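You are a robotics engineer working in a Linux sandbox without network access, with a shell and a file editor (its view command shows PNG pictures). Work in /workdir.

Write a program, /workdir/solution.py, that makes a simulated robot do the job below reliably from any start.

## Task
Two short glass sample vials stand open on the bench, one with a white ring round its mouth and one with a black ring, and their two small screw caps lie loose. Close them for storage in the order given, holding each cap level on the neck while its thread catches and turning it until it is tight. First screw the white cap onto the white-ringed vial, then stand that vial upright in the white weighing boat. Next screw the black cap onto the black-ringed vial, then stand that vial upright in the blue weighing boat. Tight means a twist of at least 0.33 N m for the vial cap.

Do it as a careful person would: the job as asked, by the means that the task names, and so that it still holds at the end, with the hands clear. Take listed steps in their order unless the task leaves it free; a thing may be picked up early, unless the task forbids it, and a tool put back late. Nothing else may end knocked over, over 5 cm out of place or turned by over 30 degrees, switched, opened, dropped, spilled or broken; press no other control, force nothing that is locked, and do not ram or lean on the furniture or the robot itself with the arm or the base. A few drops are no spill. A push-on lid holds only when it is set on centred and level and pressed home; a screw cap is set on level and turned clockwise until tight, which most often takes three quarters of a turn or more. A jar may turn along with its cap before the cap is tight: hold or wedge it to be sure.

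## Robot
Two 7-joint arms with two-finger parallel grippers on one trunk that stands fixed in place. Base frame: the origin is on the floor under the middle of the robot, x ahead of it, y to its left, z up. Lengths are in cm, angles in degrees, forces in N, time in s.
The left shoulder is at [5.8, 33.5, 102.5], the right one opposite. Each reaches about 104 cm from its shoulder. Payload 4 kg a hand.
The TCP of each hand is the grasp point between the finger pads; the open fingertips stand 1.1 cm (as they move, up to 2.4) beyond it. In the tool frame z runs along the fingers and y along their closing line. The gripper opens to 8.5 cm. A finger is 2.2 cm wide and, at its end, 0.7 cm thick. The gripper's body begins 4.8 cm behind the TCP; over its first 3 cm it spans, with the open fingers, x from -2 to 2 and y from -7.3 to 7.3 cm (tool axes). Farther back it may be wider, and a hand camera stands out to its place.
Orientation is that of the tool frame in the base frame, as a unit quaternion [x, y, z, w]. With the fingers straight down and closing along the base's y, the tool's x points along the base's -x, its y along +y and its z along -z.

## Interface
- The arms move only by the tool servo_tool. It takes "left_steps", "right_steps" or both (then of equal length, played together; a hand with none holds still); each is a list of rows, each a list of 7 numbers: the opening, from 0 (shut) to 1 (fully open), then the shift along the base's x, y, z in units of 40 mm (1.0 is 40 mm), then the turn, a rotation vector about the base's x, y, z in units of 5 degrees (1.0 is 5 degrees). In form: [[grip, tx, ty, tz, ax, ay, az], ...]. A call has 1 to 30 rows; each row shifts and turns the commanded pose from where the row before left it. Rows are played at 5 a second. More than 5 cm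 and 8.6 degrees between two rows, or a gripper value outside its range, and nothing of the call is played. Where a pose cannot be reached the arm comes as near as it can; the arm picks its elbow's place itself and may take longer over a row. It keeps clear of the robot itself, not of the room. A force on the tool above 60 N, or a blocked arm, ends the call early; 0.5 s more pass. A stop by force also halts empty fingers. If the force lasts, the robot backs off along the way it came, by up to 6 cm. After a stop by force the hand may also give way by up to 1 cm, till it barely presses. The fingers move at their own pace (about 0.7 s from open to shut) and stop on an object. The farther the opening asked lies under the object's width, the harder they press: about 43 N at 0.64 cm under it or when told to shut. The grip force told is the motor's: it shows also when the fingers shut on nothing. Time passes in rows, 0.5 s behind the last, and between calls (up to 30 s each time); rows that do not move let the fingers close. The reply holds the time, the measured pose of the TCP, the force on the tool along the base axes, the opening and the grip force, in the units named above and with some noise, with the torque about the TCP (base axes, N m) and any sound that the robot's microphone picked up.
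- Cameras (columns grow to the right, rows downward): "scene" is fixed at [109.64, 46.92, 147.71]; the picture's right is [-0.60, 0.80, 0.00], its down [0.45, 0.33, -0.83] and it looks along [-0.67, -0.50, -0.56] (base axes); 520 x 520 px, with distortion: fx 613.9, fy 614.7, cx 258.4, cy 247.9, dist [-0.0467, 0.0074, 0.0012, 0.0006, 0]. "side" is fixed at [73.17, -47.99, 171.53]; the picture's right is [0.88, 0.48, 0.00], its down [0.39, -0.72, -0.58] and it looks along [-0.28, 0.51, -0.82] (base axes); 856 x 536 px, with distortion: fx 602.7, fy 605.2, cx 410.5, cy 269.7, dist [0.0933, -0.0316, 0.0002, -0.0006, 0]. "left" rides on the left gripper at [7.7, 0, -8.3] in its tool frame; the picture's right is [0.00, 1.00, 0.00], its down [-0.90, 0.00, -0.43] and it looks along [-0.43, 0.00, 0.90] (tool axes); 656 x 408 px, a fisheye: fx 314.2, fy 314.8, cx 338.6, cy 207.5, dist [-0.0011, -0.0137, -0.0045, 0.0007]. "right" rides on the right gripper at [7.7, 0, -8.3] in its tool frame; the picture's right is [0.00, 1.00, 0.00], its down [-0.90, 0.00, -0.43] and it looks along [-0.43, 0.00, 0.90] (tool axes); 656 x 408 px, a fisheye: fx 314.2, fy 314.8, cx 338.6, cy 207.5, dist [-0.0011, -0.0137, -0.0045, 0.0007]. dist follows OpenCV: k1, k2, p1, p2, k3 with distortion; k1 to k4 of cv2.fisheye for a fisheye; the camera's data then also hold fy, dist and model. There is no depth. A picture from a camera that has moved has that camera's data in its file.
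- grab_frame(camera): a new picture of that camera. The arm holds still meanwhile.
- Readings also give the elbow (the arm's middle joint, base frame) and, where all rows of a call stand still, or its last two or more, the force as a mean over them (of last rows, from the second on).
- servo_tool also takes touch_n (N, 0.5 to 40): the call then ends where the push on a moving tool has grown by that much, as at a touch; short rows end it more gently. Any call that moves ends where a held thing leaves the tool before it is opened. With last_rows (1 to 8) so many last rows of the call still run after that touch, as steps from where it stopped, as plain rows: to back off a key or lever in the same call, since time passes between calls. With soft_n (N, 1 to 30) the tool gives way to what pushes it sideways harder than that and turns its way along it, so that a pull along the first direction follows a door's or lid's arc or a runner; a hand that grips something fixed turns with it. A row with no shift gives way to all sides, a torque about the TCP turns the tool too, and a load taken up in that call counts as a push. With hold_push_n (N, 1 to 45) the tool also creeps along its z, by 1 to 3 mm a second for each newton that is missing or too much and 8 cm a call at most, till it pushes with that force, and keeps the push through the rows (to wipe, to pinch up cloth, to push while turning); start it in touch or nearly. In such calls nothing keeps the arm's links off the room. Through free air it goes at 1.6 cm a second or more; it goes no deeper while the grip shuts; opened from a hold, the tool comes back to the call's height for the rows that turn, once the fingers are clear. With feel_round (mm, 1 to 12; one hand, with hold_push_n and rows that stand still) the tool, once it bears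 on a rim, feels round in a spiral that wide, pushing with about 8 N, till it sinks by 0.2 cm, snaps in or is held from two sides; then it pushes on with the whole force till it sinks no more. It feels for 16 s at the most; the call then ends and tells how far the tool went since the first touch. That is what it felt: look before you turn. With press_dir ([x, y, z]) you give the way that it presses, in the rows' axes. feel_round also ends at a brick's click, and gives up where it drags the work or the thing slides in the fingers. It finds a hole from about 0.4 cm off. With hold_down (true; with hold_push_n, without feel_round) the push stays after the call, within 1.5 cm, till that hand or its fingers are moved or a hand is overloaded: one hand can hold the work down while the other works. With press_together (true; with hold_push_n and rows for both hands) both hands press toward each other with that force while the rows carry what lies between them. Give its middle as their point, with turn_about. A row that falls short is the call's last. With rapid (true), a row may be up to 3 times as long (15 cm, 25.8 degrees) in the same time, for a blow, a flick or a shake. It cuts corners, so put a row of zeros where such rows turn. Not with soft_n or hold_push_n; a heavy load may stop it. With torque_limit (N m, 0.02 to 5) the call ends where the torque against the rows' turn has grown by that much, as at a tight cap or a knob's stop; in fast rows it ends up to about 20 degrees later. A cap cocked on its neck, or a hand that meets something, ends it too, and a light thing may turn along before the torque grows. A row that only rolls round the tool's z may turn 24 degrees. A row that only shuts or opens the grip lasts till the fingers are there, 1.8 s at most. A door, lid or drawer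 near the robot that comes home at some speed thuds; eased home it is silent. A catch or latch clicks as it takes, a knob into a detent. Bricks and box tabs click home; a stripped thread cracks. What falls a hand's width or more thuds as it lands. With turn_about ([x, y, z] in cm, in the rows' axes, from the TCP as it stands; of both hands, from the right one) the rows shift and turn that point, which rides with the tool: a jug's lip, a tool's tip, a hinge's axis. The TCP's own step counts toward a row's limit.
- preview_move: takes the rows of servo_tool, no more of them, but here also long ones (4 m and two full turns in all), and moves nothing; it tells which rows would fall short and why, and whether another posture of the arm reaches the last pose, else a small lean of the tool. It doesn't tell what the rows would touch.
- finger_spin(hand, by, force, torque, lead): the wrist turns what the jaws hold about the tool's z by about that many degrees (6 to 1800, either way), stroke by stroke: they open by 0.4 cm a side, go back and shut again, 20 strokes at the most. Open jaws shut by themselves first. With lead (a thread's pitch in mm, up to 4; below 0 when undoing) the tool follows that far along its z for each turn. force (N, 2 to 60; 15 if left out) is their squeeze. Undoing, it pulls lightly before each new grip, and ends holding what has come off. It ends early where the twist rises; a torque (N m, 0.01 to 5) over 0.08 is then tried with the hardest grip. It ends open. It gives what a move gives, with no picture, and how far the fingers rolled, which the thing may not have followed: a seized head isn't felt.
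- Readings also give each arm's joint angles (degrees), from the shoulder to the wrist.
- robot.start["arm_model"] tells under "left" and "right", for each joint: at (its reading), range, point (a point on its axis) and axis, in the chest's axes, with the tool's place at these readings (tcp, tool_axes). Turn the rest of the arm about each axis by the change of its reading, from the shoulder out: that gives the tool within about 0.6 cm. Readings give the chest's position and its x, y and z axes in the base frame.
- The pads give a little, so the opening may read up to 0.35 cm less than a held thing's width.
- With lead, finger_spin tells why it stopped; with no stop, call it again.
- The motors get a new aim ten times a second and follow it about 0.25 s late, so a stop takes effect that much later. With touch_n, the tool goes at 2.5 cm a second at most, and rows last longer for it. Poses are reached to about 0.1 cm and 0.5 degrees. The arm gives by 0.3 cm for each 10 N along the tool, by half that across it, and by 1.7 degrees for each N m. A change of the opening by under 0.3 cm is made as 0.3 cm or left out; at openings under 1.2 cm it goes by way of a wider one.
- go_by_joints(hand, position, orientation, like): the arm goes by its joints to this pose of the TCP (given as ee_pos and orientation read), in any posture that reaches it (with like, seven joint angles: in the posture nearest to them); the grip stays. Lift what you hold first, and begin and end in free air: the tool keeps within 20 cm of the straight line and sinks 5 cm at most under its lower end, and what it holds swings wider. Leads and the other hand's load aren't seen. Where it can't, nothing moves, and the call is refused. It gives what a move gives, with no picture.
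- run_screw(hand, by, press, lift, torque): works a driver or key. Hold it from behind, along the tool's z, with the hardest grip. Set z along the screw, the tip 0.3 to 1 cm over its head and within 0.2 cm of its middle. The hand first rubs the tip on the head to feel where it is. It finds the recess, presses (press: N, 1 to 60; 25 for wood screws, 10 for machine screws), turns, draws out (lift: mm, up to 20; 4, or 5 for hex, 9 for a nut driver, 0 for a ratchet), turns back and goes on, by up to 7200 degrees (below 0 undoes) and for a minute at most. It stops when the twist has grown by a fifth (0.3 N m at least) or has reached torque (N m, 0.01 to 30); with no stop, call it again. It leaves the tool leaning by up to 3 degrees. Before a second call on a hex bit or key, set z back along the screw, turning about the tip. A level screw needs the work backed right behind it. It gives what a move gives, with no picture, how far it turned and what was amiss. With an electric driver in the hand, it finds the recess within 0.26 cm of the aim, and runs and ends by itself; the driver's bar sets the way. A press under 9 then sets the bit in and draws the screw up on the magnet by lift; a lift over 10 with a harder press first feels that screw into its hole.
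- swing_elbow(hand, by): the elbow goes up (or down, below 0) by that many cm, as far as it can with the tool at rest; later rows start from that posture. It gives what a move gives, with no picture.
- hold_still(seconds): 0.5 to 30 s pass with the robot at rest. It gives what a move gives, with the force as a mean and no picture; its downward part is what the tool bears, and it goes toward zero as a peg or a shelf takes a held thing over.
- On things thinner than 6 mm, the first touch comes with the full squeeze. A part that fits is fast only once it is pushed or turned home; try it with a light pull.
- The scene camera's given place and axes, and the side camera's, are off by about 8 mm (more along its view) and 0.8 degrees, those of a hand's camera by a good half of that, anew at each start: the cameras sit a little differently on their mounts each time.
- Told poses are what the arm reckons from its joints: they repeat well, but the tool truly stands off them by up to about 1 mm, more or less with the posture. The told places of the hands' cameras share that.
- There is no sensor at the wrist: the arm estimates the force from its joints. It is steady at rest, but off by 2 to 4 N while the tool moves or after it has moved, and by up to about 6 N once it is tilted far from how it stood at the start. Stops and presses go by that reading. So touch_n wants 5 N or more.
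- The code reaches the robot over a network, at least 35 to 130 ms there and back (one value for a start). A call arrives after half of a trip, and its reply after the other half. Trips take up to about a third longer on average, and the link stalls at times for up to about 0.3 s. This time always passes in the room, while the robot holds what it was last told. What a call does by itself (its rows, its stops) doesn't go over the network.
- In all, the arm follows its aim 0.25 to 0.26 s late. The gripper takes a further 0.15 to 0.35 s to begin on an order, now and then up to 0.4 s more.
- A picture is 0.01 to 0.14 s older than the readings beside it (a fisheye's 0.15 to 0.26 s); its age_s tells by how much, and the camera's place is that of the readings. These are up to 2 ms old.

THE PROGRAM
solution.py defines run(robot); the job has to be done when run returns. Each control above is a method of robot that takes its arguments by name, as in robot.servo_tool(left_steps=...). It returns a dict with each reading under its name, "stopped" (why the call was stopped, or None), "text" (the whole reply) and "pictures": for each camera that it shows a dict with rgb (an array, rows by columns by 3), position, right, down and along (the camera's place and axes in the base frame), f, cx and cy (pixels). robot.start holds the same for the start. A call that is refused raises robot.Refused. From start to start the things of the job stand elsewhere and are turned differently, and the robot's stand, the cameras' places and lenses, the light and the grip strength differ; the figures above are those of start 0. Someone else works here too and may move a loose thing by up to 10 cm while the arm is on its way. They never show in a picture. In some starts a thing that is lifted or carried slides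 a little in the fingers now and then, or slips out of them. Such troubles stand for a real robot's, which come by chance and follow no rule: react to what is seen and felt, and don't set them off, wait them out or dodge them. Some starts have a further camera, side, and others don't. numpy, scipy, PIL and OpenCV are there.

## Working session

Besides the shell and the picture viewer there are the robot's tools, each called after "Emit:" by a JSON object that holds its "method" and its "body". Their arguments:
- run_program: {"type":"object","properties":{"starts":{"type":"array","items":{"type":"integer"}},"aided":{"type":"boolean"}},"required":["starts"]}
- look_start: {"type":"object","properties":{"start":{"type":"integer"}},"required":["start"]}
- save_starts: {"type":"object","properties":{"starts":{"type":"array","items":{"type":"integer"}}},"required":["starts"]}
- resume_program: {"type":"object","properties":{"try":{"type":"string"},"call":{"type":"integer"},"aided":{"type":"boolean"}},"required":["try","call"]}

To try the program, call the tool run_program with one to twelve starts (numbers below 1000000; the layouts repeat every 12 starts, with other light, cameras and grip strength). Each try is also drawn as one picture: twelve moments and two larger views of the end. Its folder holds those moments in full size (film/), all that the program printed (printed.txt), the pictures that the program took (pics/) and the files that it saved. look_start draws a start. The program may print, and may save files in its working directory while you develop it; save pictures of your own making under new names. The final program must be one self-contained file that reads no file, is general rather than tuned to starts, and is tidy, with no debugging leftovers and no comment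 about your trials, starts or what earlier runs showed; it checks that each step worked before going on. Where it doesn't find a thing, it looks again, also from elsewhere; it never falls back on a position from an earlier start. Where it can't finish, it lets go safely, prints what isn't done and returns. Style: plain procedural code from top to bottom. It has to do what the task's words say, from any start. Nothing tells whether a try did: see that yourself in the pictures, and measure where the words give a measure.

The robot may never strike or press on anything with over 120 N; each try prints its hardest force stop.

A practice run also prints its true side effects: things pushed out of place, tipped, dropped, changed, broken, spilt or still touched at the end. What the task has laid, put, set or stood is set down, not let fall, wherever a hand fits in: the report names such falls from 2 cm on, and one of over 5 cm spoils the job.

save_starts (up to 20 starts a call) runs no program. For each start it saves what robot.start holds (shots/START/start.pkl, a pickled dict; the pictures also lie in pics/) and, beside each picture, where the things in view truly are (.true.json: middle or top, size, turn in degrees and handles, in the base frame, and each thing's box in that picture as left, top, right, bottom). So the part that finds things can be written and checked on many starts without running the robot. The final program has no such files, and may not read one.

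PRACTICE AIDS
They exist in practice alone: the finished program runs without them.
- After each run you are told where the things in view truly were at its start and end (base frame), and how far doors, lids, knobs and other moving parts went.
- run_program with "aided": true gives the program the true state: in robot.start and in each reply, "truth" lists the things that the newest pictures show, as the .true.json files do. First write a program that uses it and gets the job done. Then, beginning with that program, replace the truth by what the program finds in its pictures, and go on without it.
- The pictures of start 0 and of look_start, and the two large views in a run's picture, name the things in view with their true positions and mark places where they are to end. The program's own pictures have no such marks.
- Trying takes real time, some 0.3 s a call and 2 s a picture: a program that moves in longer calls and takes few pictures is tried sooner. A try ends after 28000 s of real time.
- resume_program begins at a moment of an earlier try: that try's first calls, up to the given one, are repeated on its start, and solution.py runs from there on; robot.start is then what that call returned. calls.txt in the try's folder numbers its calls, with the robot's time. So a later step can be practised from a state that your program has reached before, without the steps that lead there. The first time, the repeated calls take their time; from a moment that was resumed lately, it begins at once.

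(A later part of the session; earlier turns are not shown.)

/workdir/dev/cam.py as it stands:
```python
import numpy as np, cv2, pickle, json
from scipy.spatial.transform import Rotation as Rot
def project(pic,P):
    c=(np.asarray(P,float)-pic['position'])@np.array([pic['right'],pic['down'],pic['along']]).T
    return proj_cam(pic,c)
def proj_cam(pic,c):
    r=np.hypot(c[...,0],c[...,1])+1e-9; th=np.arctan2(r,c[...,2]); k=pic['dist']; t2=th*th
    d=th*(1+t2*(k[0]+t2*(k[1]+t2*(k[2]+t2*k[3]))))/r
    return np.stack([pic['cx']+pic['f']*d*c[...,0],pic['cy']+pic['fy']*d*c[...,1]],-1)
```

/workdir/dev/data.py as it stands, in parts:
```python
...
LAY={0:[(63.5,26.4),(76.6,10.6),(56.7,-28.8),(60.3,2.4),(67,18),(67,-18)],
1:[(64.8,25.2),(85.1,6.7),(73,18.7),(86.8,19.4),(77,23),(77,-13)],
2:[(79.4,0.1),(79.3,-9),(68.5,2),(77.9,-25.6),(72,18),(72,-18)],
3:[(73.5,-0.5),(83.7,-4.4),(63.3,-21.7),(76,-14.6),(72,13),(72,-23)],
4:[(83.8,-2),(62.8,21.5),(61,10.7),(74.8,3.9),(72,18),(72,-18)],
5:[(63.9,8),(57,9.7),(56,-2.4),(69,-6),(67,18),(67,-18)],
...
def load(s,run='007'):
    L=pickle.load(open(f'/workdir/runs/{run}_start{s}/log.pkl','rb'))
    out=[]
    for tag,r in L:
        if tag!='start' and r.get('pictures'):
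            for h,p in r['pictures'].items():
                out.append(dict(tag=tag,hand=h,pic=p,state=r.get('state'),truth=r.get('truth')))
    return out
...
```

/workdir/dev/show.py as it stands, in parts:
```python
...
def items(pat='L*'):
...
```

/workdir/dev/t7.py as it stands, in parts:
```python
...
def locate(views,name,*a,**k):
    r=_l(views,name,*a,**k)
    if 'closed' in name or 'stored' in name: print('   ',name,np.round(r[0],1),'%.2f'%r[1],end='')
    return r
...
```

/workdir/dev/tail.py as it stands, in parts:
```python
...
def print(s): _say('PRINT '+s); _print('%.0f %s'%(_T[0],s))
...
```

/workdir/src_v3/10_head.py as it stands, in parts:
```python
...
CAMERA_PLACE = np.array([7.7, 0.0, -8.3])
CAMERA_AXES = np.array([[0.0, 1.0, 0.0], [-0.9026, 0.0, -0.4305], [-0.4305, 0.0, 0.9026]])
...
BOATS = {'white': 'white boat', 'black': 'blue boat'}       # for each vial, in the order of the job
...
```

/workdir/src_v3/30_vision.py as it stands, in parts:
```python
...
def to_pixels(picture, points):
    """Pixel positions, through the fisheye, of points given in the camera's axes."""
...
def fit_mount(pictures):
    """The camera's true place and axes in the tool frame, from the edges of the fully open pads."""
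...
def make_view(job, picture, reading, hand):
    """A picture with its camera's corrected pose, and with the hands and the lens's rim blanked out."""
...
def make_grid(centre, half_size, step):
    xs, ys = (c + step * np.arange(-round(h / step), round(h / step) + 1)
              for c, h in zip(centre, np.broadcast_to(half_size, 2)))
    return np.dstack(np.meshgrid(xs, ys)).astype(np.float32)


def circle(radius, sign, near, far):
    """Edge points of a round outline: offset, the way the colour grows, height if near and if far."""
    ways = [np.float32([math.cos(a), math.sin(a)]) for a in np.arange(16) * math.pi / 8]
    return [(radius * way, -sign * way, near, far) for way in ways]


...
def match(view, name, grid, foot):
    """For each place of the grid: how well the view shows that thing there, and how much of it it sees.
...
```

View /workdir/runs/021_start714285/film.png

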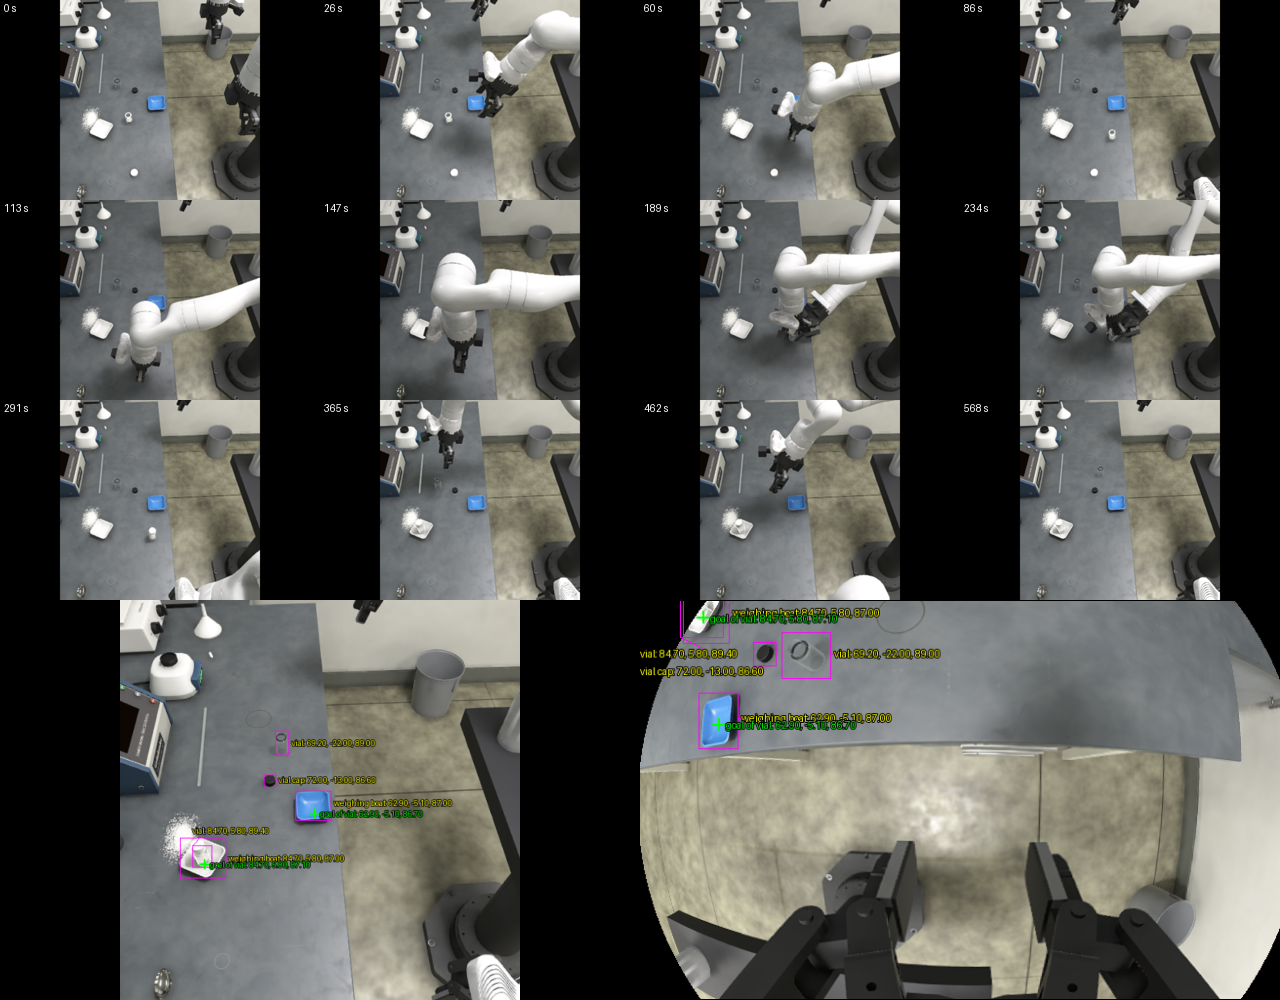

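```bash
cd /workdir && cat > dev/f1.py <<'E'
import sys,glob,json; sys.path.insert(0,'/workdir/dev')
SRC=sys.argv[1] if len(sys.argv)>1 else 'src'
exec(''.join(open(f).read() for f in sorted(glob.glob(f'/workdir/{SRC}/*.py'))))
def pic(f):
    j=json.load(open(f[:-4]+'.json')); j={k:np.array(v) if isinstance(v,list) else v for k,v in j.items()}; j['rgb']=cv2.imread(f)[...,::-1].copy(); return j
def toolpose(p):
    tool=np.array([p['right'],p['down'],p['along']]).T@CAMERA_AXES
    return p['position']-tool@CAMERA_PLACE, Rotation.from_matrix(tool).as_quat()
def surveys(d):
    fs=sorted(glob.glob(d+'/pics/*_left.png')); out=[]
    for f in fs:
        n=int(f.split('/')[-1][:3]); g=d+'/pics/%03d_right.png'%(n+1)
        if n and glob.glob(g):
            a,b=pic(f),pic(g); rd={}
            for h,p in (('left',a),('right',b)):
                rd[h+'_ee_pos'],rd[h+'_orientation']=toolpose(p); rd[h+'_width']=8.53
            if abs(rd['left_ee_pos'][0]-rd['right_ee_pos'][0])<1 and rd['left_ee_pos'][2]>100: out.append((n,a,b,rd))
    return [out[i:i+3] for i in range(0,len(out),3)]
if __name__=='__main__':
    S=surveys('/workdir/runs/021_start714285')
    job=SimpleNamespace(bench=86.,edge=58.3,places={},closed={'white'},mount={})
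    job.mount={'left':fit_mount([e[1] for s in S[:3] for e in s]),'right':fit_mount([e[2] for s in S[:3] for e in s])}
    rows=[]
    for s in S[3:]:
        V=[make_view(job,e[k],e[3],h) for e in s for k,h in((1,'left'),(2,'right'))]
        b,sb=locate(V,'white boat',(75,0),(17,46),86.)
        i,si=locate(V,'white stored',b,1.0,86.4)
        c,sc=locate(V,'white closed',(75,0),(17,46),86.)
        per=[locate([v],'white stored',np.array([84.7,5.8]),0.3,86.4)[1] for v in V]
        print(s[0][0],np.round(s[0][3]['left_ee_pos']),'boat',b.round(1),'%.2f'%sb,'stored',i.round(1),'%.2f'%si,'closed',c.round(1),'%.2f'%sc,np.round(per,2))
        row=[]
        for v in V:
            g=make_grid((84.7,5.8),8,0.08); pts=np.dstack([g,np.full(g.shape[:2],92.7)])
            uv=to_pixels(v.picture,(pts-v.origin)@v.axes.T).astype(np.float32)
            im=cv2.remap(v.picture['rgb'],uv,None,cv2.INTER_CUBIC)[...,::-1].copy(); row.append(im)
        rows.append(np.hstack(row))
    cv2.imwrite('/workdir/m.png',np.vstack(rows[1:7]))
E
python dev/f1.py
```

```text
206 [ 62.  40. 105.] boat [84.8  5.8] 0.43 stored [83.9  6.8] 0.06 closed [65.3  9.9] 0.47 [ 0.   -0.02  0.09  0.02  0.09  0.  ]
240 [ 62.  40. 105.] boat [84.7  5.8] 0.40 stored [84.8  5.8] 0.19 closed [58.5 40.8] 0.15 [0.12 0.47 0.13 0.49 0.18 0.  ]
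269 [ 62.  40. 105.] boat [84.7  5.8] 0.42 stored [84.8  5.9] 0.20 closed [ 58.3 -25.6] 0.17 [0.11 0.48 0.15 0.49 0.19 0.  ]
283 [ 71.  40. 105.] boat [84.8  5.7] 0.44 stored [84.7  5.8] 0.20 closed [65.4 -5. ] 0.27 [0.42 0.43 0.19 0.57 0.15 0.  ]
297 [ 62.  44. 105.] boat [84.7  5.8] 0.40 stored [84.8  5.9] 0.20 closed [ 58.2 -22.3] 0.15 [0.   0.42 0.17 0.53 0.17 0.  ]
311 [ 71.  44. 105.] boat [84.7  5.8] 0.45 stored [84.7  5.9] 0.20 closed [64.9 -4.9] 0.24 [0.   0.34 0.27 0.5  0.09 0.  ]
325 [ 62.  36. 105.] boat [84.8  5.8] 0.42 stored [84.8  5.8] 0.17 closed [ 58.3 -37.1] 0.17 [0.29 0.47 0.12 0.18 0.29 0.  ]
338 [ 71.  36. 105.] boat [84.8  5.8] 0.47 stored [84.7  5.8] 0.20 closed [65.4 -5.7] 0.26 [0.3  0.47 0.12 0.55 0.27 0.  ]
358 [ 62.  40. 105.] boat [84.7  5.8] 0.42 stored [84.8  5.8] 0.19 closed [ 58.3 -25.4] 0.14 [0.1  0.46 0.1  0.44 0.17 0.  ]
```

View /workdir/m.png

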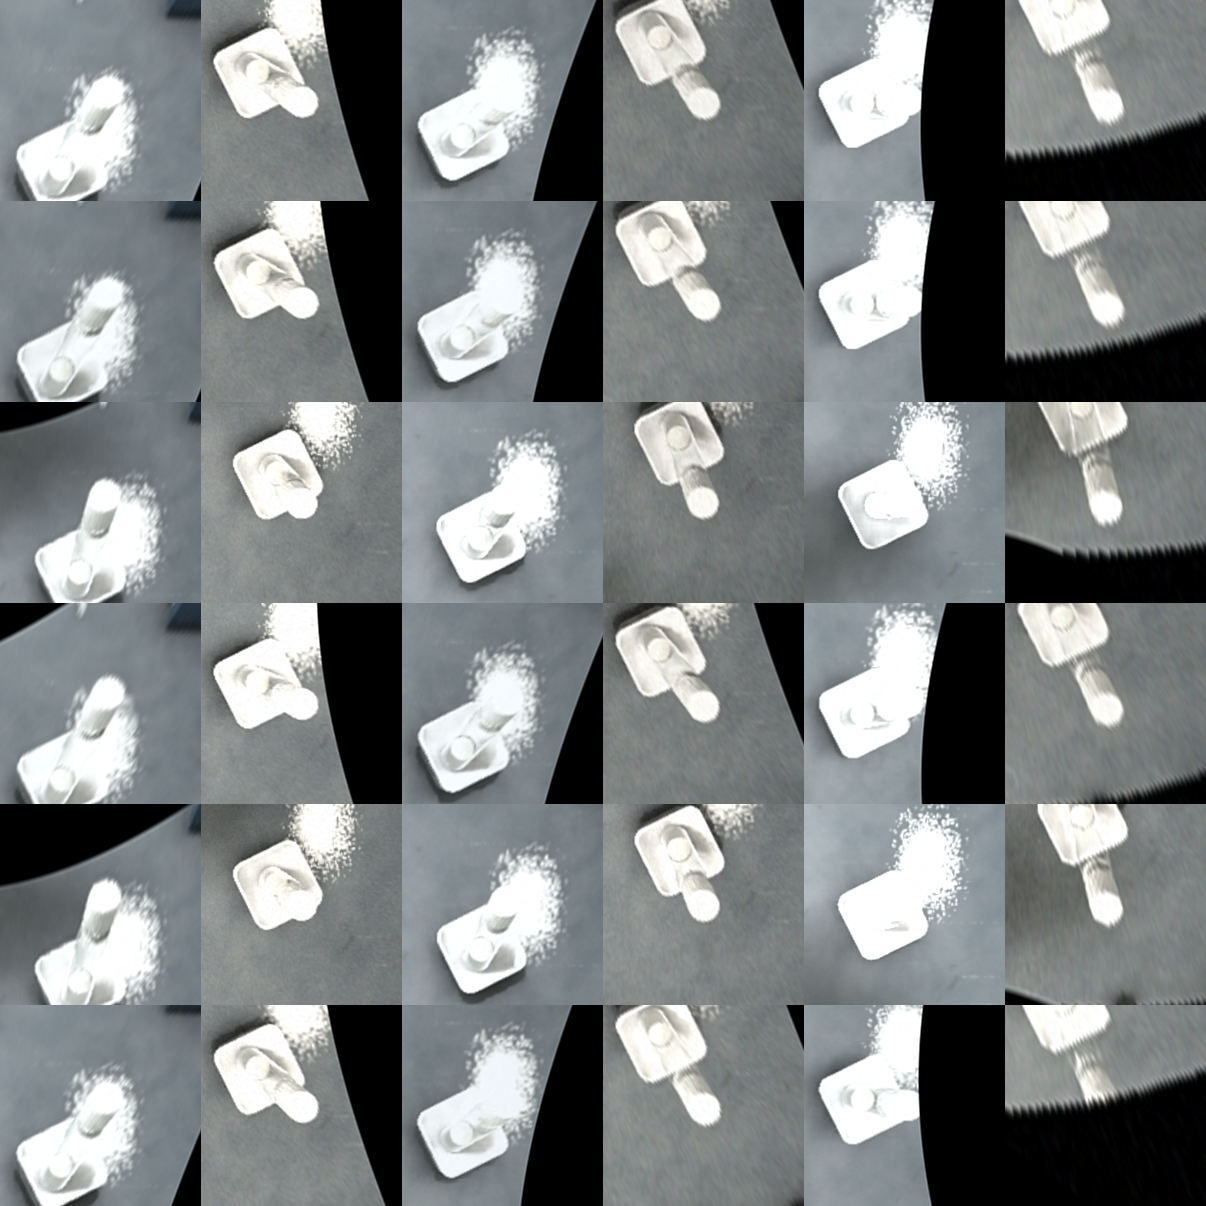

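```bash
cd /workdir && ls runs | sed 's/_start.*//' | uniq -c | tr '\n' ' '; cat > dev/f2.py <<'E'
import sys,pickle,os; sys.path.insert(0,'/workdir/dev')
runs=sys.argv[1:]; sys.argv=sys.argv[:1]
from f1 import *
from data import LAY
for d in sorted(sum([glob.glob(f'/workdir/runs/{r}_start*') for r in runs],[])):
    out='/workdir/set/F'+d.split('/')[-1]+'.pkl'
    if os.path.exists(out): continue
    s=int(d.split('start')[1]); S=[x for x in surveys(d) if len(x)==3]
    if len(S)<2: continue
    job=SimpleNamespace(bench=86.,mount={})
    job.mount={'left':fit_mount([e[1] for q in S[:3] for e in q]),'right':fit_mount([e[2] for q in S[:3] for e in q])}
    R=[]; last={'white':np.array(LAY[s%12][1],float),'black':np.array(LAY[s%12][3],float)}
    for k,q in enumerate(S):
        V=[make_view(job,e[j],e[3],h) for e in q for j,h in((1,'left'),(2,'right'))]
        for colour in BOATS:
            b,sb=locate(V,BOATS[colour],last[colour],1.5,86.)
            if sb<0.3: b,sb=locate(V,BOATS[colour],last[colour],12,86.)
            last[colour]=b
            g=make_grid(b,1.0,0.1)
            M=[match(v,colour+' stored',g,86.4) for v in V]
            sl=[np.linalg.norm(g-v.origin[:2],axis=2)/(v.origin[2]-86.4) for v in V]
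            R.append(dict(k=k,n=len(S),pic=q[0][0],colour=colour,boat=b,sb=sb,score=np.array([m[0] for m in M]),share=np.array([m[1] for m in M]),slant=np.array(sl)))
    pickle.dump(R,open(out,'wb')); print(d,len(S),flush=True)
E
(python dev/f2.py 018 020 021 > /tmp/a.txt 2>&1 &) ; time python dev/f2.py 017 012 011 010 009 | wc -l; cat /tmp/a.txt | wc -l
```

```text
      1 002       1 003       1 004       1 005       1 006      12 007       2 008      12 009      12 010      12 011      12 012       1 013       1 014       1 015       1 016      12 017      12 018      12 019      12 020      12 021 60
36
real	3m16.279s
user	2m55.233s
sys	0m12.409s
```

```bash
cd /workdir && cat > dev/f3.py <<'E'
import pickle,glob,numpy as np
D=[]
for f in sorted(glob.glob('/workdir/set/F*.pkl')):
    for r in pickle.load(open(f,'rb')): r['id']=f.split('/F')[1][:-4]+'/%d'%r['pic']; D.append(r)
def cur(r):
    w=r['share']*np.exp(-r['slant']**2); return ((w*r['score']).sum(0)/(w.sum(0)+.3)).max()
def soft(p):
    def f(r):
        w=r['share']*np.exp(-(r['slant']/p)**2); return ((w*r['score']).sum(0)/(w.sum(0)+.3)).max()
    return f
def top(n,ms=9):
    def f(r):
        s=r['score']*r['share']*(r['slant']<ms); return np.sort(s,0)[-n:].mean(0).max()
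    return f
def kth(n):
    def f(r):
        s=r['score']*r['share']; return np.sort(s,0)[-n].max()
    return f
for colour in('white','black'):
    R=[r for r in D if r['colour']==colour]
    for nm,f in dict(cur=cur,soft2=soft(2),soft4=soft(4),top1=top(1),top2=top(2),top3=top(3),top4=top(4),k2=kth(2),k3=kth(3)).items():
        neg=sorted((f(r),r['id']) for r in R if r['k']<2); pos=sorted((f(r),r['id']) for r in R if r['k']==r['n']-1 and not('714285' in r['id'] and colour=='black'))
        allv=np.sort([f(r) for r in R])
        print(colour,'%-6s'%nm,'neg med %.2f'%neg[len(neg)//2][0],' '.join('%.2f'%x[0] for x in neg[-4:]),'| pos',' '.join('%.2f'%x[0] for x in pos[:6]),'med %.2f'%pos[len(pos)//2][0],pos[0][1],neg[-1][1],np.histogram(allv,np.arange(0,.61,.05))[0])
E
python dev/f3.py
```

```text
white cur    neg med 0.06 0.12 0.12 0.12 0.13 | pos 0.05 0.06 0.07 0.07 0.11 0.12 med 0.39 009_start21/320 018_start80/9 [ 90 217  29   3  13  34  58 107  67  65  31   0]
white soft2  neg med 0.05 0.11 0.11 0.11 0.11 | pos 0.04 0.05 0.06 0.06 0.10 0.11 med 0.41 009_start21/320 010_start34/9 [169 157  10   1  14  25  54  87  79  79  24  16]
white soft4  neg med 0.04 0.10 0.10 0.11 0.11 | pos 0.04 0.05 0.06 0.06 0.09 0.11 med 0.41 009_start21/320 010_start34/9 [183 143  10   1  14  18  58  86  72  74  39  17]
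white top1   neg med 0.29 0.32 0.32 0.32 0.34 | pos 0.14 0.20 0.28 0.29 0.29 0.29 med 0.65 009_start17/112 010_start31/9 [  2  10  19  36  26 185  60   0   0   2  18  54]
white top2   neg med 0.15 0.25 0.25 0.25 0.27 | pos 0.08 0.10 0.17 0.18 0.21 0.22 med 0.58 009_start17/112 018_start80/9 [ 12  33  95 164  31   4  11   9  17  24  75  94]
white top3   neg med 0.10 0.20 0.20 0.20 0.23 | pos 0.05 0.08 0.12 0.12 0.15 0.17 med 0.50 009_start17/112 009_start22/6 [ 16 132 161  27  15  13   4  37  50  85  54  84]
white top4   neg med 0.08 0.15 0.15 0.15 0.17 | pos 0.04 0.06 0.08 0.09 0.11 0.13 med 0.44 009_start17/112 009_start22/6 [ 48 246  42  17  11  22  50  58  60  46  67  29]
white k2     neg med 0.12 0.22 0.22 0.22 0.26 | pos 0.05 0.10 0.12 0.13 0.14 0.16 med 0.56 009_start17/112 018_start80/9 [ 56  77 153  54  10   7   5  12  23  49  68  87]
white k3     neg med 0.02 0.15 0.16 0.16 0.18 | pos 0.00 0.00 0.00 0.02 0.03 0.03 med 0.44 011_start40/337 009_start22/6 [281  57  33  11  17  23  31  46  54  43  64  39]
black cur    neg med -0.00 0.04 0.04 0.04 0.04 | pos -0.02 -0.02 -0.01 -0.01 -0.01 -0.00 med 0.34 011_start46/260 012_start57/44 [343   6   0   3   4  12  24  32   7   0   0   0]
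black soft2  neg med -0.00 0.03 0.04 0.04 0.04 | pos -0.02 -0.02 -0.02 -0.02 -0.01 -0.01 med 0.34 009_start16/249 012_start57/44 [323   5   0   4   4  10  24  33   7   0   0   0]
black soft4  neg med -0.00 0.04 0.04 0.04 0.04 | pos -0.02 -0.02 -0.02 -0.01 -0.01 -0.01 med 0.34 009_start16/249 012_start55/9 [331   4   0   4   4  10  24  32   8   0   0   0]
black top1   neg med 0.09 0.15 0.15 0.15 0.16 | pos 0.01 0.05 0.07 0.07 0.08 0.08 med 0.49 009_start21/320 011_start43/44 [ 51 324 253   6   0   0   0   4   7  35  37   2]
black top2   neg med 0.05 0.10 0.11 0.11 0.12 | pos 0.01 0.03 0.04 0.04 0.04 0.04 med 0.46 009_start21/320 017_start55/9 [288 333  13   1   5   1   4   3  17  50   4   0]
black top3   neg med 0.04 0.07 0.08 0.08 0.09 | pos 0.00 0.02 0.02 0.03 0.03 0.03 med 0.41 009_start21/320 017_start55/9 [561  73   2   5   1   5   4  16  35  17   0   0]
black top4   neg med 0.02 0.06 0.06 0.06 0.06 | pos 0.00 0.01 0.01 0.01 0.02 0.02 med 0.35 009_start21/320 017_start55/9 [616  20   5   1   6   9  12  27  20   3   0   0]
black k2     neg med 0.04 0.08 0.10 0.10 0.11 | pos 0.00 0.01 0.02 0.02 0.02 0.03 med 0.43 009_start21/320 017_start55/9 [509 127   4   1   1   2   2   8  31  32   2   0]
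black k3     neg med 0.01 0.04 0.04 0.04 0.04 | pos 0.00 0.00 0.00 0.00 0.00 0.00 med 0.37 009_start12/214 021_start714285/44 [637   4   2   3   3   7  10  27  23   3   0   0]
```

```bash
cd /workdir && cat >> dev/f3.py <<'E'
print()
for r in D:
    a,b,c,d=cur(r),top(3)(r),top(2)(r),soft(4)(r)
    if (r['colour']=='white' and (0.13<a<0.27 or 0.2<b<0.37)) or (r['colour']=='black' and (0.05<a<0.25 or 0.1<b<0.28)):
        print(r['colour'],r['id'],'k%d/%d'%(r['k'],r['n']),r['boat'].round(1),'cur %.2f top3 %.2f top2 %.2f soft4 %.2f'%(a,b,c,d))
E
python dev/f3.py | tail -n +19
```

```text
black 009_start13/417 k7/8 [86.7 19.2] cur 0.25 top3 0.27 top2 0.37 soft4 0.31
white 009_start18/52 k2/5 [73.8 -1.5] cur 0.13 top3 0.16 top2 0.22 soft4 0.11
white 009_start21/240 k6/11 [84.5  5.9] cur 0.28 top3 0.36 top2 0.48 soft4 0.33
white 009_start22/6 k0/6 [70.4  7.8] cur 0.12 top3 0.23 top2 0.25 soft4 0.11
white 010_start25/247 k4/8 [84.5  6.6] cur 0.26 top3 0.41 top2 0.58 soft4 0.30
black 010_start25/436 k7/8 [86.2 19.5] cur 0.17 top3 0.16 top2 0.23 soft4 0.16
black 010_start26/422 k7/8 [ 81.6 -19.6] cur 0.06 top3 0.13 top2 0.19 soft4 0.04
white 010_start27/238 k4/9 [82.3 -4. ] cur 0.14 top3 0.21 top2 0.31 soft4 0.12
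white 010_start27/294 k8/9 [82.4 -3.9] cur 0.12 top3 0.20 top2 0.30 soft4 0.09
white 010_start33/335 k8/15 [89.3  3.9] cur 0.14 top3 0.11 top2 0.17 soft4 0.33
white 010_start33/364 k9/15 [89.3  4.2] cur 0.36 top3 0.28 top2 0.41 soft4 0.33
white 010_start33/378 k10/15 [89.   4.2] cur 0.28 top3 0.30 top2 0.42 soft4 0.27
white 010_start33/412 k11/15 [89.3  4.2] cur 0.35 top3 0.28 top2 0.41 soft4 0.31
white 010_start33/425 k12/15 [89.   4.2] cur 0.24 top3 0.26 top2 0.38 soft4 0.23
white 010_start33/547 k13/15 [89.3  4.2] cur 0.34 top3 0.27 top2 0.41 soft4 0.31
white 010_start33/560 k14/15 [88.9  4.2] cur 0.26 top3 0.27 top2 0.40 soft4 0.25
black 010_start33/560 k14/15 [63.  -4.7] cur 0.28 top3 0.15 top2 0.23 soft4 0.21
white 010_start34/9 k0/5 [70.6  7.8] cur 0.12 top3 0.20 top2 0.23 soft4 0.11
black 011_start36/174 k2/5 [60.1  2.6] cur 0.06 top3 0.05 top2 0.07 soft4 0.06
black 011_start37/436 k7/9 [86.7 19.2] cur 0.23 top3 0.25 top2 0.33 soft4 0.28
white 011_start40/254 k5/12 [62.7 21.4] cur 0.39 top3 0.21 top2 0.32 soft4 0.39
white 011_start40/282 k7/12 [62.7 21.6] cur 0.39 top3 0.21 top2 0.32 soft4 0.39
white 011_start40/310 k9/12 [62.8 21.6] cur 0.40 top3 0.22 top2 0.34 soft4 0.40
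white 011_start40/337 k11/12 [62.8 21.6] cur 0.38 top3 0.20 top2 0.30 soft4 0.38
white 011_start41/210 k3/6 [57.5  9.1] cur 0.41 top3 0.36 top2 0.53 soft4 0.46
white 011_start41/343 k4/6 [57.5  9. ] cur 0.39 top3 0.34 top2 0.51 soft4 0.44
white 011_start41/376 k5/6 [57.5  9.1] cur 0.40 top3 0.35 top2 0.53 soft4 0.45
black 011_start42/453 k8/9 [62.3 -6.5] cur 0.33 top3 0.15 top2 0.23 soft4 0.32
black 011_start43/390 k6/7 [ 80. -17.] cur 0.09 top3 0.17 top2 0.25 soft4 0.08
white 011_start46/9 k0/8 [70.5  7.6] cur 0.12 top3 0.20 top2 0.25 soft4 0.08
white 011_start46/212 k4/8 [70.5  7.6] cur 0.26 top3 0.43 top2 0.50 soft4 0.27
white 011_start46/246 k6/8 [70.6  7.7] cur 0.24 top3 0.40 top2 0.51 soft4 0.24
black 012_start48/173 k2/4 [60.2  2.3] cur 0.06 top3 0.05 top2 0.07 soft4 0.05
black 012_start49/416 k7/8 [86.9 19.5] cur 0.25 top3 0.27 top2 0.31 soft4 0.28
black 012_start53/367 k5/6 [69.1 -5.6] cur 0.20 top3 0.35 top2 0.46 soft4 0.19
white 012_start57/270 k5/9 [84.7  5.9] cur 0.28 top3 0.35 top2 0.47 soft4 0.29
white 012_start57/303 k6/9 [84.7  5.9] cur 0.28 top3 0.33 top2 0.44 soft4 0.27
white 012_start57/427 k7/9 [84.7  5.9] cur 0.29 top3 0.36 top2 0.46 soft4 0.30
white 012_start57/460 k8/9 [84.7  5.9] cur 0.30 top3 0.36 top2 0.43 soft4 0.30
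white 017_start61/275 k5/8 [85.  7.] cur 0.31 top3 0.35 top2 0.43 soft4 0.31
black 017_start65/356 k5/6 [69.2 -5.7] cur 0.20 top3 0.37 top2 0.48 soft4 0.20
black 017_start70/337 k4/5 [73.4 -1.6] cur 0.25 top3 0.33 top2 0.44 soft4 0.24
white 018_start73/213 k3/11 [85.2  6.6] cur 0.22 top3 0.27 top2 0.38 soft4 0.24
white 018_start73/243 k4/11 [85.2  6.6] cur 0.21 top3 0.26 top2 0.36 soft4 0.23
white 018_start73/277 k5/11 [85.2  6.6] cur 0.21 top3 0.27 top2 0.33 soft4 0.24
white 018_start73/401 k6/11 [85.2  6.6] cur 0.23 top3 0.24 top2 0.37 soft4 0.24
white 018_start73/422 k7/11 [85.3  6.6] cur 0.18 top3 0.24 top2 0.33 soft4 0.22
white 018_start73/435 k8/11 [85.2  6.6] cur 0.26 top3 0.39 top2 0.52 soft4 0.28
white 018_start73/468 k9/11 [85.2  6.6] cur 0.21 top3 0.25 top2 0.34 soft4 0.23
black 018_start73/468 k9/11 [87.2 19.3] cur 0.16 top3 0.19 top2 0.24 soft4 0.16
white 018_start77/210 k3/6 [57.4  8.9] cur 0.31 top3 0.22 top2 0.33 soft4 0.27
white 018_start77/337 k4/6 [57.4  8.9] cur 0.32 top3 0.24 top2 0.36 soft4 0.28
white 018_start77/370 k5/6 [57.4  8.9] cur 0.32 top3 0.25 top2 0.36 soft4 0.28
black 018_start78/60 k2/8 [62.2 -6.6] cur 0.06 top3 0.02 top2 0.03 soft4 0.06
white 018_start81/240 k4/9 [84.7  5.8] cur 0.26 top3 0.39 top2 0.55 soft4 0.31
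white 020_start100/241 k4/8 [62.6 21.9] cur 0.27 top3 0.36 top2 0.42 soft4 0.31
white 020_start100/431 k7/8 [62.7 21.9] cur 0.26 top3 0.38 top2 0.46 soft4 0.30
black 021_start17305/442 k7/8 [86.6 19.5] cur 0.26 top3 0.28 top2 0.32 soft4 0.26
white 021_start250001/208 k3/6 [57.2  9.6] cur 0.39 top3 0.26 top2 0.39 soft4 0.39
white 021_start250001/335 k4/6 [57.2  9.7] cur 0.36 top3 0.24 top2 0.35 soft4 0.38
white 021_start250001/368 k5/6 [57.2  9.7] cur 0.38 top3 0.27 top2 0.41 soft4 0.41
white 021_start714285/240 k4/12 [84.7  5.8] cur 0.21 top3 0.38 top2 0.53 soft4 0.24
white 021_start714285/269 k5/12 [84.7  5.8] cur 0.22 top3 0.39 top2 0.53 soft4 0.25
white 021_start714285/283 k6/12 [84.8  5.7] cur 0.20 top3 0.39 top2 0.52 soft4 0.25
white 021_start714285/297 k7/12 [84.7  5.8] cur 0.22 top3 0.36 top2 0.50 soft4 0.24
white 021_start714285/311 k8/12 [84.7  5.7] cur 0.21 top3 0.35 top2 0.46 soft4 0.25
white 021_start714285/325 k9/12 [84.8  5.7] cur 0.19 top3 0.25 top2 0.34 soft4 0.18
white 021_start714285/338 k10/12 [84.8  5.7] cur 0.22 top3 0.42 top2 0.56 soft4 0.27
white 021_start714285/358 k11/12 [84.7  5.7] cur 0.19 top3 0.34 top2 0.50 soft4 0.22
black 021_start876550/339 k4/5 [73.4 -1.5] cur 0.25 top3 0.33 top2 0.41 soft4 0.24
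black 021_start90135/400 k6/7 [ 76.  -14.6] cur 0.08 top3 0.15 top2 0.22 soft4 0.05
```

```bash
cd /workdir && cat > dev/f4.py <<'E'
exec(open('/workdir/dev/f3.py').read().split("for colour in")[0])
for colour in('white','black'):
    R=sorted(((top(1)(r),cur(r),r['id'],r['boat'].round(1),r['sb']) for r in D if r['colour']==colour),key=lambda x:x[0])
    lo,hi=(0.315,0.55) if colour=='white' else (0.145,0.45)
    for x in R:
        if lo<x[0]<hi: print(colour,'top1 %.2f cur %.2f'%x[:2],x[2],x[3],'%.2f'%x[4])
E
python dev/f4.py; grep -n "LAY" -A14 dev/data.py | head -20
```

```text
white top1 0.32 cur 0.10 020_start106/9 [70.7  7.8] 0.57
white top1 0.32 cur 0.05 009_start23/6 [76.   6.6] 0.54
white top1 0.32 cur 0.06 009_start12/135 [76.5 10.4] 0.52
white top1 0.34 cur 0.05 010_start31/9 [77.5 -2.8] 0.57
white top1 0.34 cur 0.14 010_start33/335 [89.3  3.9] 0.23
white top1 0.48 cur 0.38 021_start90135/274 [83.4 -4.3] 0.38
white top1 0.49 cur 0.36 021_start250001/335 [57.2  9.7] 0.42
white top1 0.51 cur 0.19 021_start714285/358 [84.7  5.7] 0.41
white top1 0.51 cur 0.19 021_start714285/325 [84.8  5.7] 0.42
white top1 0.52 cur 0.11 010_start27/266 [82.3 -3.9] 0.46
white top1 0.52 cur 0.31 021_start123460/436 [63.  21.4] 0.45
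white top1 0.52 cur 0.29 021_start123460/246 [63.  21.4] 0.42
white top1 0.52 cur 0.38 011_start40/337 [62.8 21.6] 0.32
white top1 0.52 cur 0.28 021_start123460/404 [63.  21.4] 0.41
white top1 0.53 cur 0.38 021_start250001/368 [57.2  9.7] 0.43
white top1 0.53 cur 0.14 010_start27/238 [82.3 -4. ] 0.46
white top1 0.53 cur 0.39 011_start40/254 [62.7 21.4] 0.32
white top1 0.53 cur 0.39 011_start40/282 [62.7 21.6] 0.34
white top1 0.54 cur 0.39 021_start250001/208 [57.2  9.6] 0.41
white top1 0.54 cur 0.32 009_start13/268 [85.   6.8] 0.50
white top1 0.54 cur 0.12 010_start27/294 [82.4 -3.9] 0.46
white top1 0.54 cur 0.33 009_start15/229 [83.5 -4.2] 0.44
white top1 0.54 cur 0.22 021_start714285/269 [84.7  5.8] 0.42
white top1 0.55 cur 0.36 010_start26/273 [79.2 -9. ] 0.44
white top1 0.55 cur 0.30 021_start123460/279 [63.  21.4] 0.44
black top1 0.15 cur 0.01 010_start24/142 [60.4  2.5] 0.51
black top1 0.15 cur 0.03 012_start48/138 [60.4  2.6] 0.52
black top1 0.15 cur 0.01 010_start24/175 [60.4  2.5] 0.52
black top1 0.15 cur 0.03 018_start72/178 [60.7  2.5] 0.55
black top1 0.15 cur 0.01 010_start31/85 [ 79.8 -17. ] 0.56
black top1 0.15 cur 0.01 009_start21/306 [62.9 -4.9] 0.54
black top1 0.15 cur 0.01 010_start31/398 [ 79.8 -17. ] 0.56
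black top1 0.15 cur 0.01 010_start31/45 [ 79.8 -17. ] 0.56
black top1 0.15 cur 0.02 011_start43/273 [ 80. -17.] 0.56
black top1 0.15 cur 0.02 012_start48/294 [60.4  2.6] 0.52
black top1 0.15 cur 0.01 010_start31/242 [ 79.8 -17. ] 0.56
black top1 0.15 cur 0.02 011_start43/82 [ 80. -17.] 0.56
black top1 0.15 cur 0.01 018_start78/44 [62.2 -6.5] 0.48
black top1 0.16 cur 0.02 011_start43/236 [ 80. -17.] 0.56
black top1 0.16 cur 0.02 011_start43/44 [ 80. -17.] 0.56
black top1 0.17 cur -0.00 018_start78/381 [62.2 -6.6] 0.49
black top1 0.38 cur 0.06 010_start26/422 [ 81.6 -19.6] 0.50
black top1 0.38 cur 0.23 011_start37/436 [86.7 19.2] 0.44
black top1 0.39 cur 0.17 010_start25/436 [86.2 19.5] 0.41
black top1 0.40 cur 0.16 018_start73/468 [87.2 19.3] 0.43
black top1 0.42 cur 0.25 009_start13/417 [86.7 19.2] 0.44
black top1 0.43 cur 0.08 021_start90135/400 [ 76.  -14.6] 0.50
black top1 0.44 cur 0.25 012_start49/416 [86.9 19.5] 0.46
black top1 0.45 cur 0.33 011_start42/453 [62.3 -6.5] 0.41
black top1 0.45 cur 0.34 011_start37/450 [86.8 19. ] 0.46
black top1 0.45 cur 0.26 021_start17305/442 [86.6 19.5] 0.42
black top1 0.45 cur 0.27 020_start97/419 [86.7 19. ] 0.45
4:LAY={0:[(63.5,26.4),(76.6,10.6),(56.7,-28.8),(60.3,2.4),(67,18),(67,-18)],
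5-1:[(64.8,25.2),(85.1,6.7),(73,18.7),(86.8,19.4),(77,23),(77,-13)],
6-2:[(79.4,0.1),(79.3,-9),(68.5,2),(77.9,-25.6),(72,18),(72,-18)],
7-3:[(73.5,-0.5),(83.7,-4.4),(63.3,-21.7),(76,-14.6),(72,13),(72,-23)],
8-4:[(83.8,-2),(62.8,21.5),(61,10.7),(74.8,3.9),(72,18),(72,-18)],
9-5:[(63.9,8),(57,9.7),(56,-2.4),(69,-6),(67,18),(67,-18)],
10-6:[(76.8,9.5),(74,-1.6),(59.7,-14.9),(62.4,-6.7),(72,13),(72,-23)],
11-7:[(80.5,17.1),(77.7,-3),(65.1,-7.3),(79.7,-17.2),(72,13),(72,-23)],
12-8:[(69.5,22.2),(63.7,6.8),(67.9,-28.4),(67.9,-8.2),(67,18),(67,-18)],
13-9:[(74.1,2.1),(84.6,5.8),(79.3,-15.4),(62.9,-5.1),(72,23),(72,-13)],
14-10:[(55.7,28),(70.6,7.6),(65.9,-23.8),(73.5,-1.8),(67,18),(67,-18)],
15-11:[(65.5,37.3),(76.4,6.4),(63.5,-18),(80.7,16.4),(72,23),(72,-13)]}
16-NAMES=['white vial','white boat','black vial','blue boat','white cap','black cap']
17-def load(s,run='007'):
18-    L=pickle.load(open(f'/workdir/runs/{run}_start{s}/log.pkl','rb'))
--
27:    return NAMES[int(np.argmin([np.hypot(c[0]-x,c[1]-y) for x,y in LAY[s%12]]))],np.array(c)
```

```bash
cd /workdir && cat > dev/f5.py <<'E'
import sys,pickle,os; sys.path.insert(0,'/workdir/dev')
args=sys.argv[1:]; sys.argv=sys.argv[:1]
from f1 import *
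rows=[]
for a in args:
    colour,idn=a.split(':'); run,n=idn.split('/'); n=int(n)
    r=[r for r in pickle.load(open(f'/workdir/set/F{run}.pkl','rb')) if r['pic']==n and r['colour']==colour][0]
    S=surveys('/workdir/runs/'+run); job=SimpleNamespace(bench=86.,mount={})
    job.mount={'left':fit_mount([e[1] for q in S[:3] for e in q]),'right':fit_mount([e[2] for q in S[:3] for e in q])}
    q=[q for q in S if q[0][0]==n][0]; V=[make_view(job,e[j],e[3],h) for e in q for j,h in((1,'left'),(2,'right'))]
    row=[]
    for v,s,sh in zip(V,r['score'],r['share']):
        g=make_grid(r['boat'],8,0.08); pts=np.dstack([g,np.full(g.shape[:2],92.7)])
        uv=to_pixels(v.picture,(pts-v.origin)@v.axes.T).astype(np.float32)
        im=cv2.remap(v.picture['rgb'],uv,None,cv2.INTER_CUBIC)[...,::-1].copy(); cv2.circle(im,(100,100),15,(0,0,255),1)
        k=np.unravel_index(np.argmax(s*sh),s.shape); cv2.putText(im,'%.2f %d,%d'%((s*sh)[k],k[1]-10,k[0]-10),(3,195),0,.5,(0,255,255),1); row.append(im)
    print(a,r['boat'],locate(V,colour+' closed',r['boat'],3,86.4),locate(V,colour+' closed',r['boat'],3,86.))
    rows.append(np.hstack(row))
cv2.imwrite('/workdir/m.png',np.vstack(rows))
E
python dev/f5.py black:021_start90135/400 black:010_start26/422 black:011_start43/390 white:010_start27/238 black:018_start73/468; cat runs/021_start90135/printed.txt; tail -30 runs/021_start90135/calls.txt | head -5; ls runs/021_start90135/pics | tail -14
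```

```text
black:021_start90135/400 [ 76.         -14.60000038] (array([ 75.84999847, -14.75      ]), 0.08921351968391134) (array([ 76.02999878, -14.84000015]), 0.09668037362696778)
black:010_start26/422 [ 81.61999512 -19.59999847] (array([ 81.76999664, -19.59999847]), 0.06554200029317679) (array([ 82.09999084, -19.77999878]), 0.06355002535481764)
black:011_start43/390 [ 80.         -17.02000046] (array([ 80.18000031, -17.11000061]), 0.0983702406245064) (array([ 80.41999817, -17.26000023]), 0.11956688620167191)
white:010_start27/238 [82.32000732 -3.98000026] (array([82.83000946, -3.20000005]), 0.1590067124414596) (array([83.22000885, -3.14000034]), 0.13525542312811467)
black:018_start73/468 [87.15999603 19.28000259] (array([87.03999329, 19.16000366]), 0.16426535981368653) (array([87.36999512, 18.83000183]), 0.11942966105904293)
Both vials are closed tight and stand in their boats.
364 596.2 s servo_tool
365 596.3 s grab_frame
366 597.3 s servo_tool
367 597.3 s grab_frame
368 598.3 s servo_tool
419_right.json
419_right.png
430_left.json
430_left.png
431_right.json
431_right.png
433_left.json
433_left.png
434_right.json
434_right.png
436_left.json
436_left.png
437_right.json
437_right.png
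```

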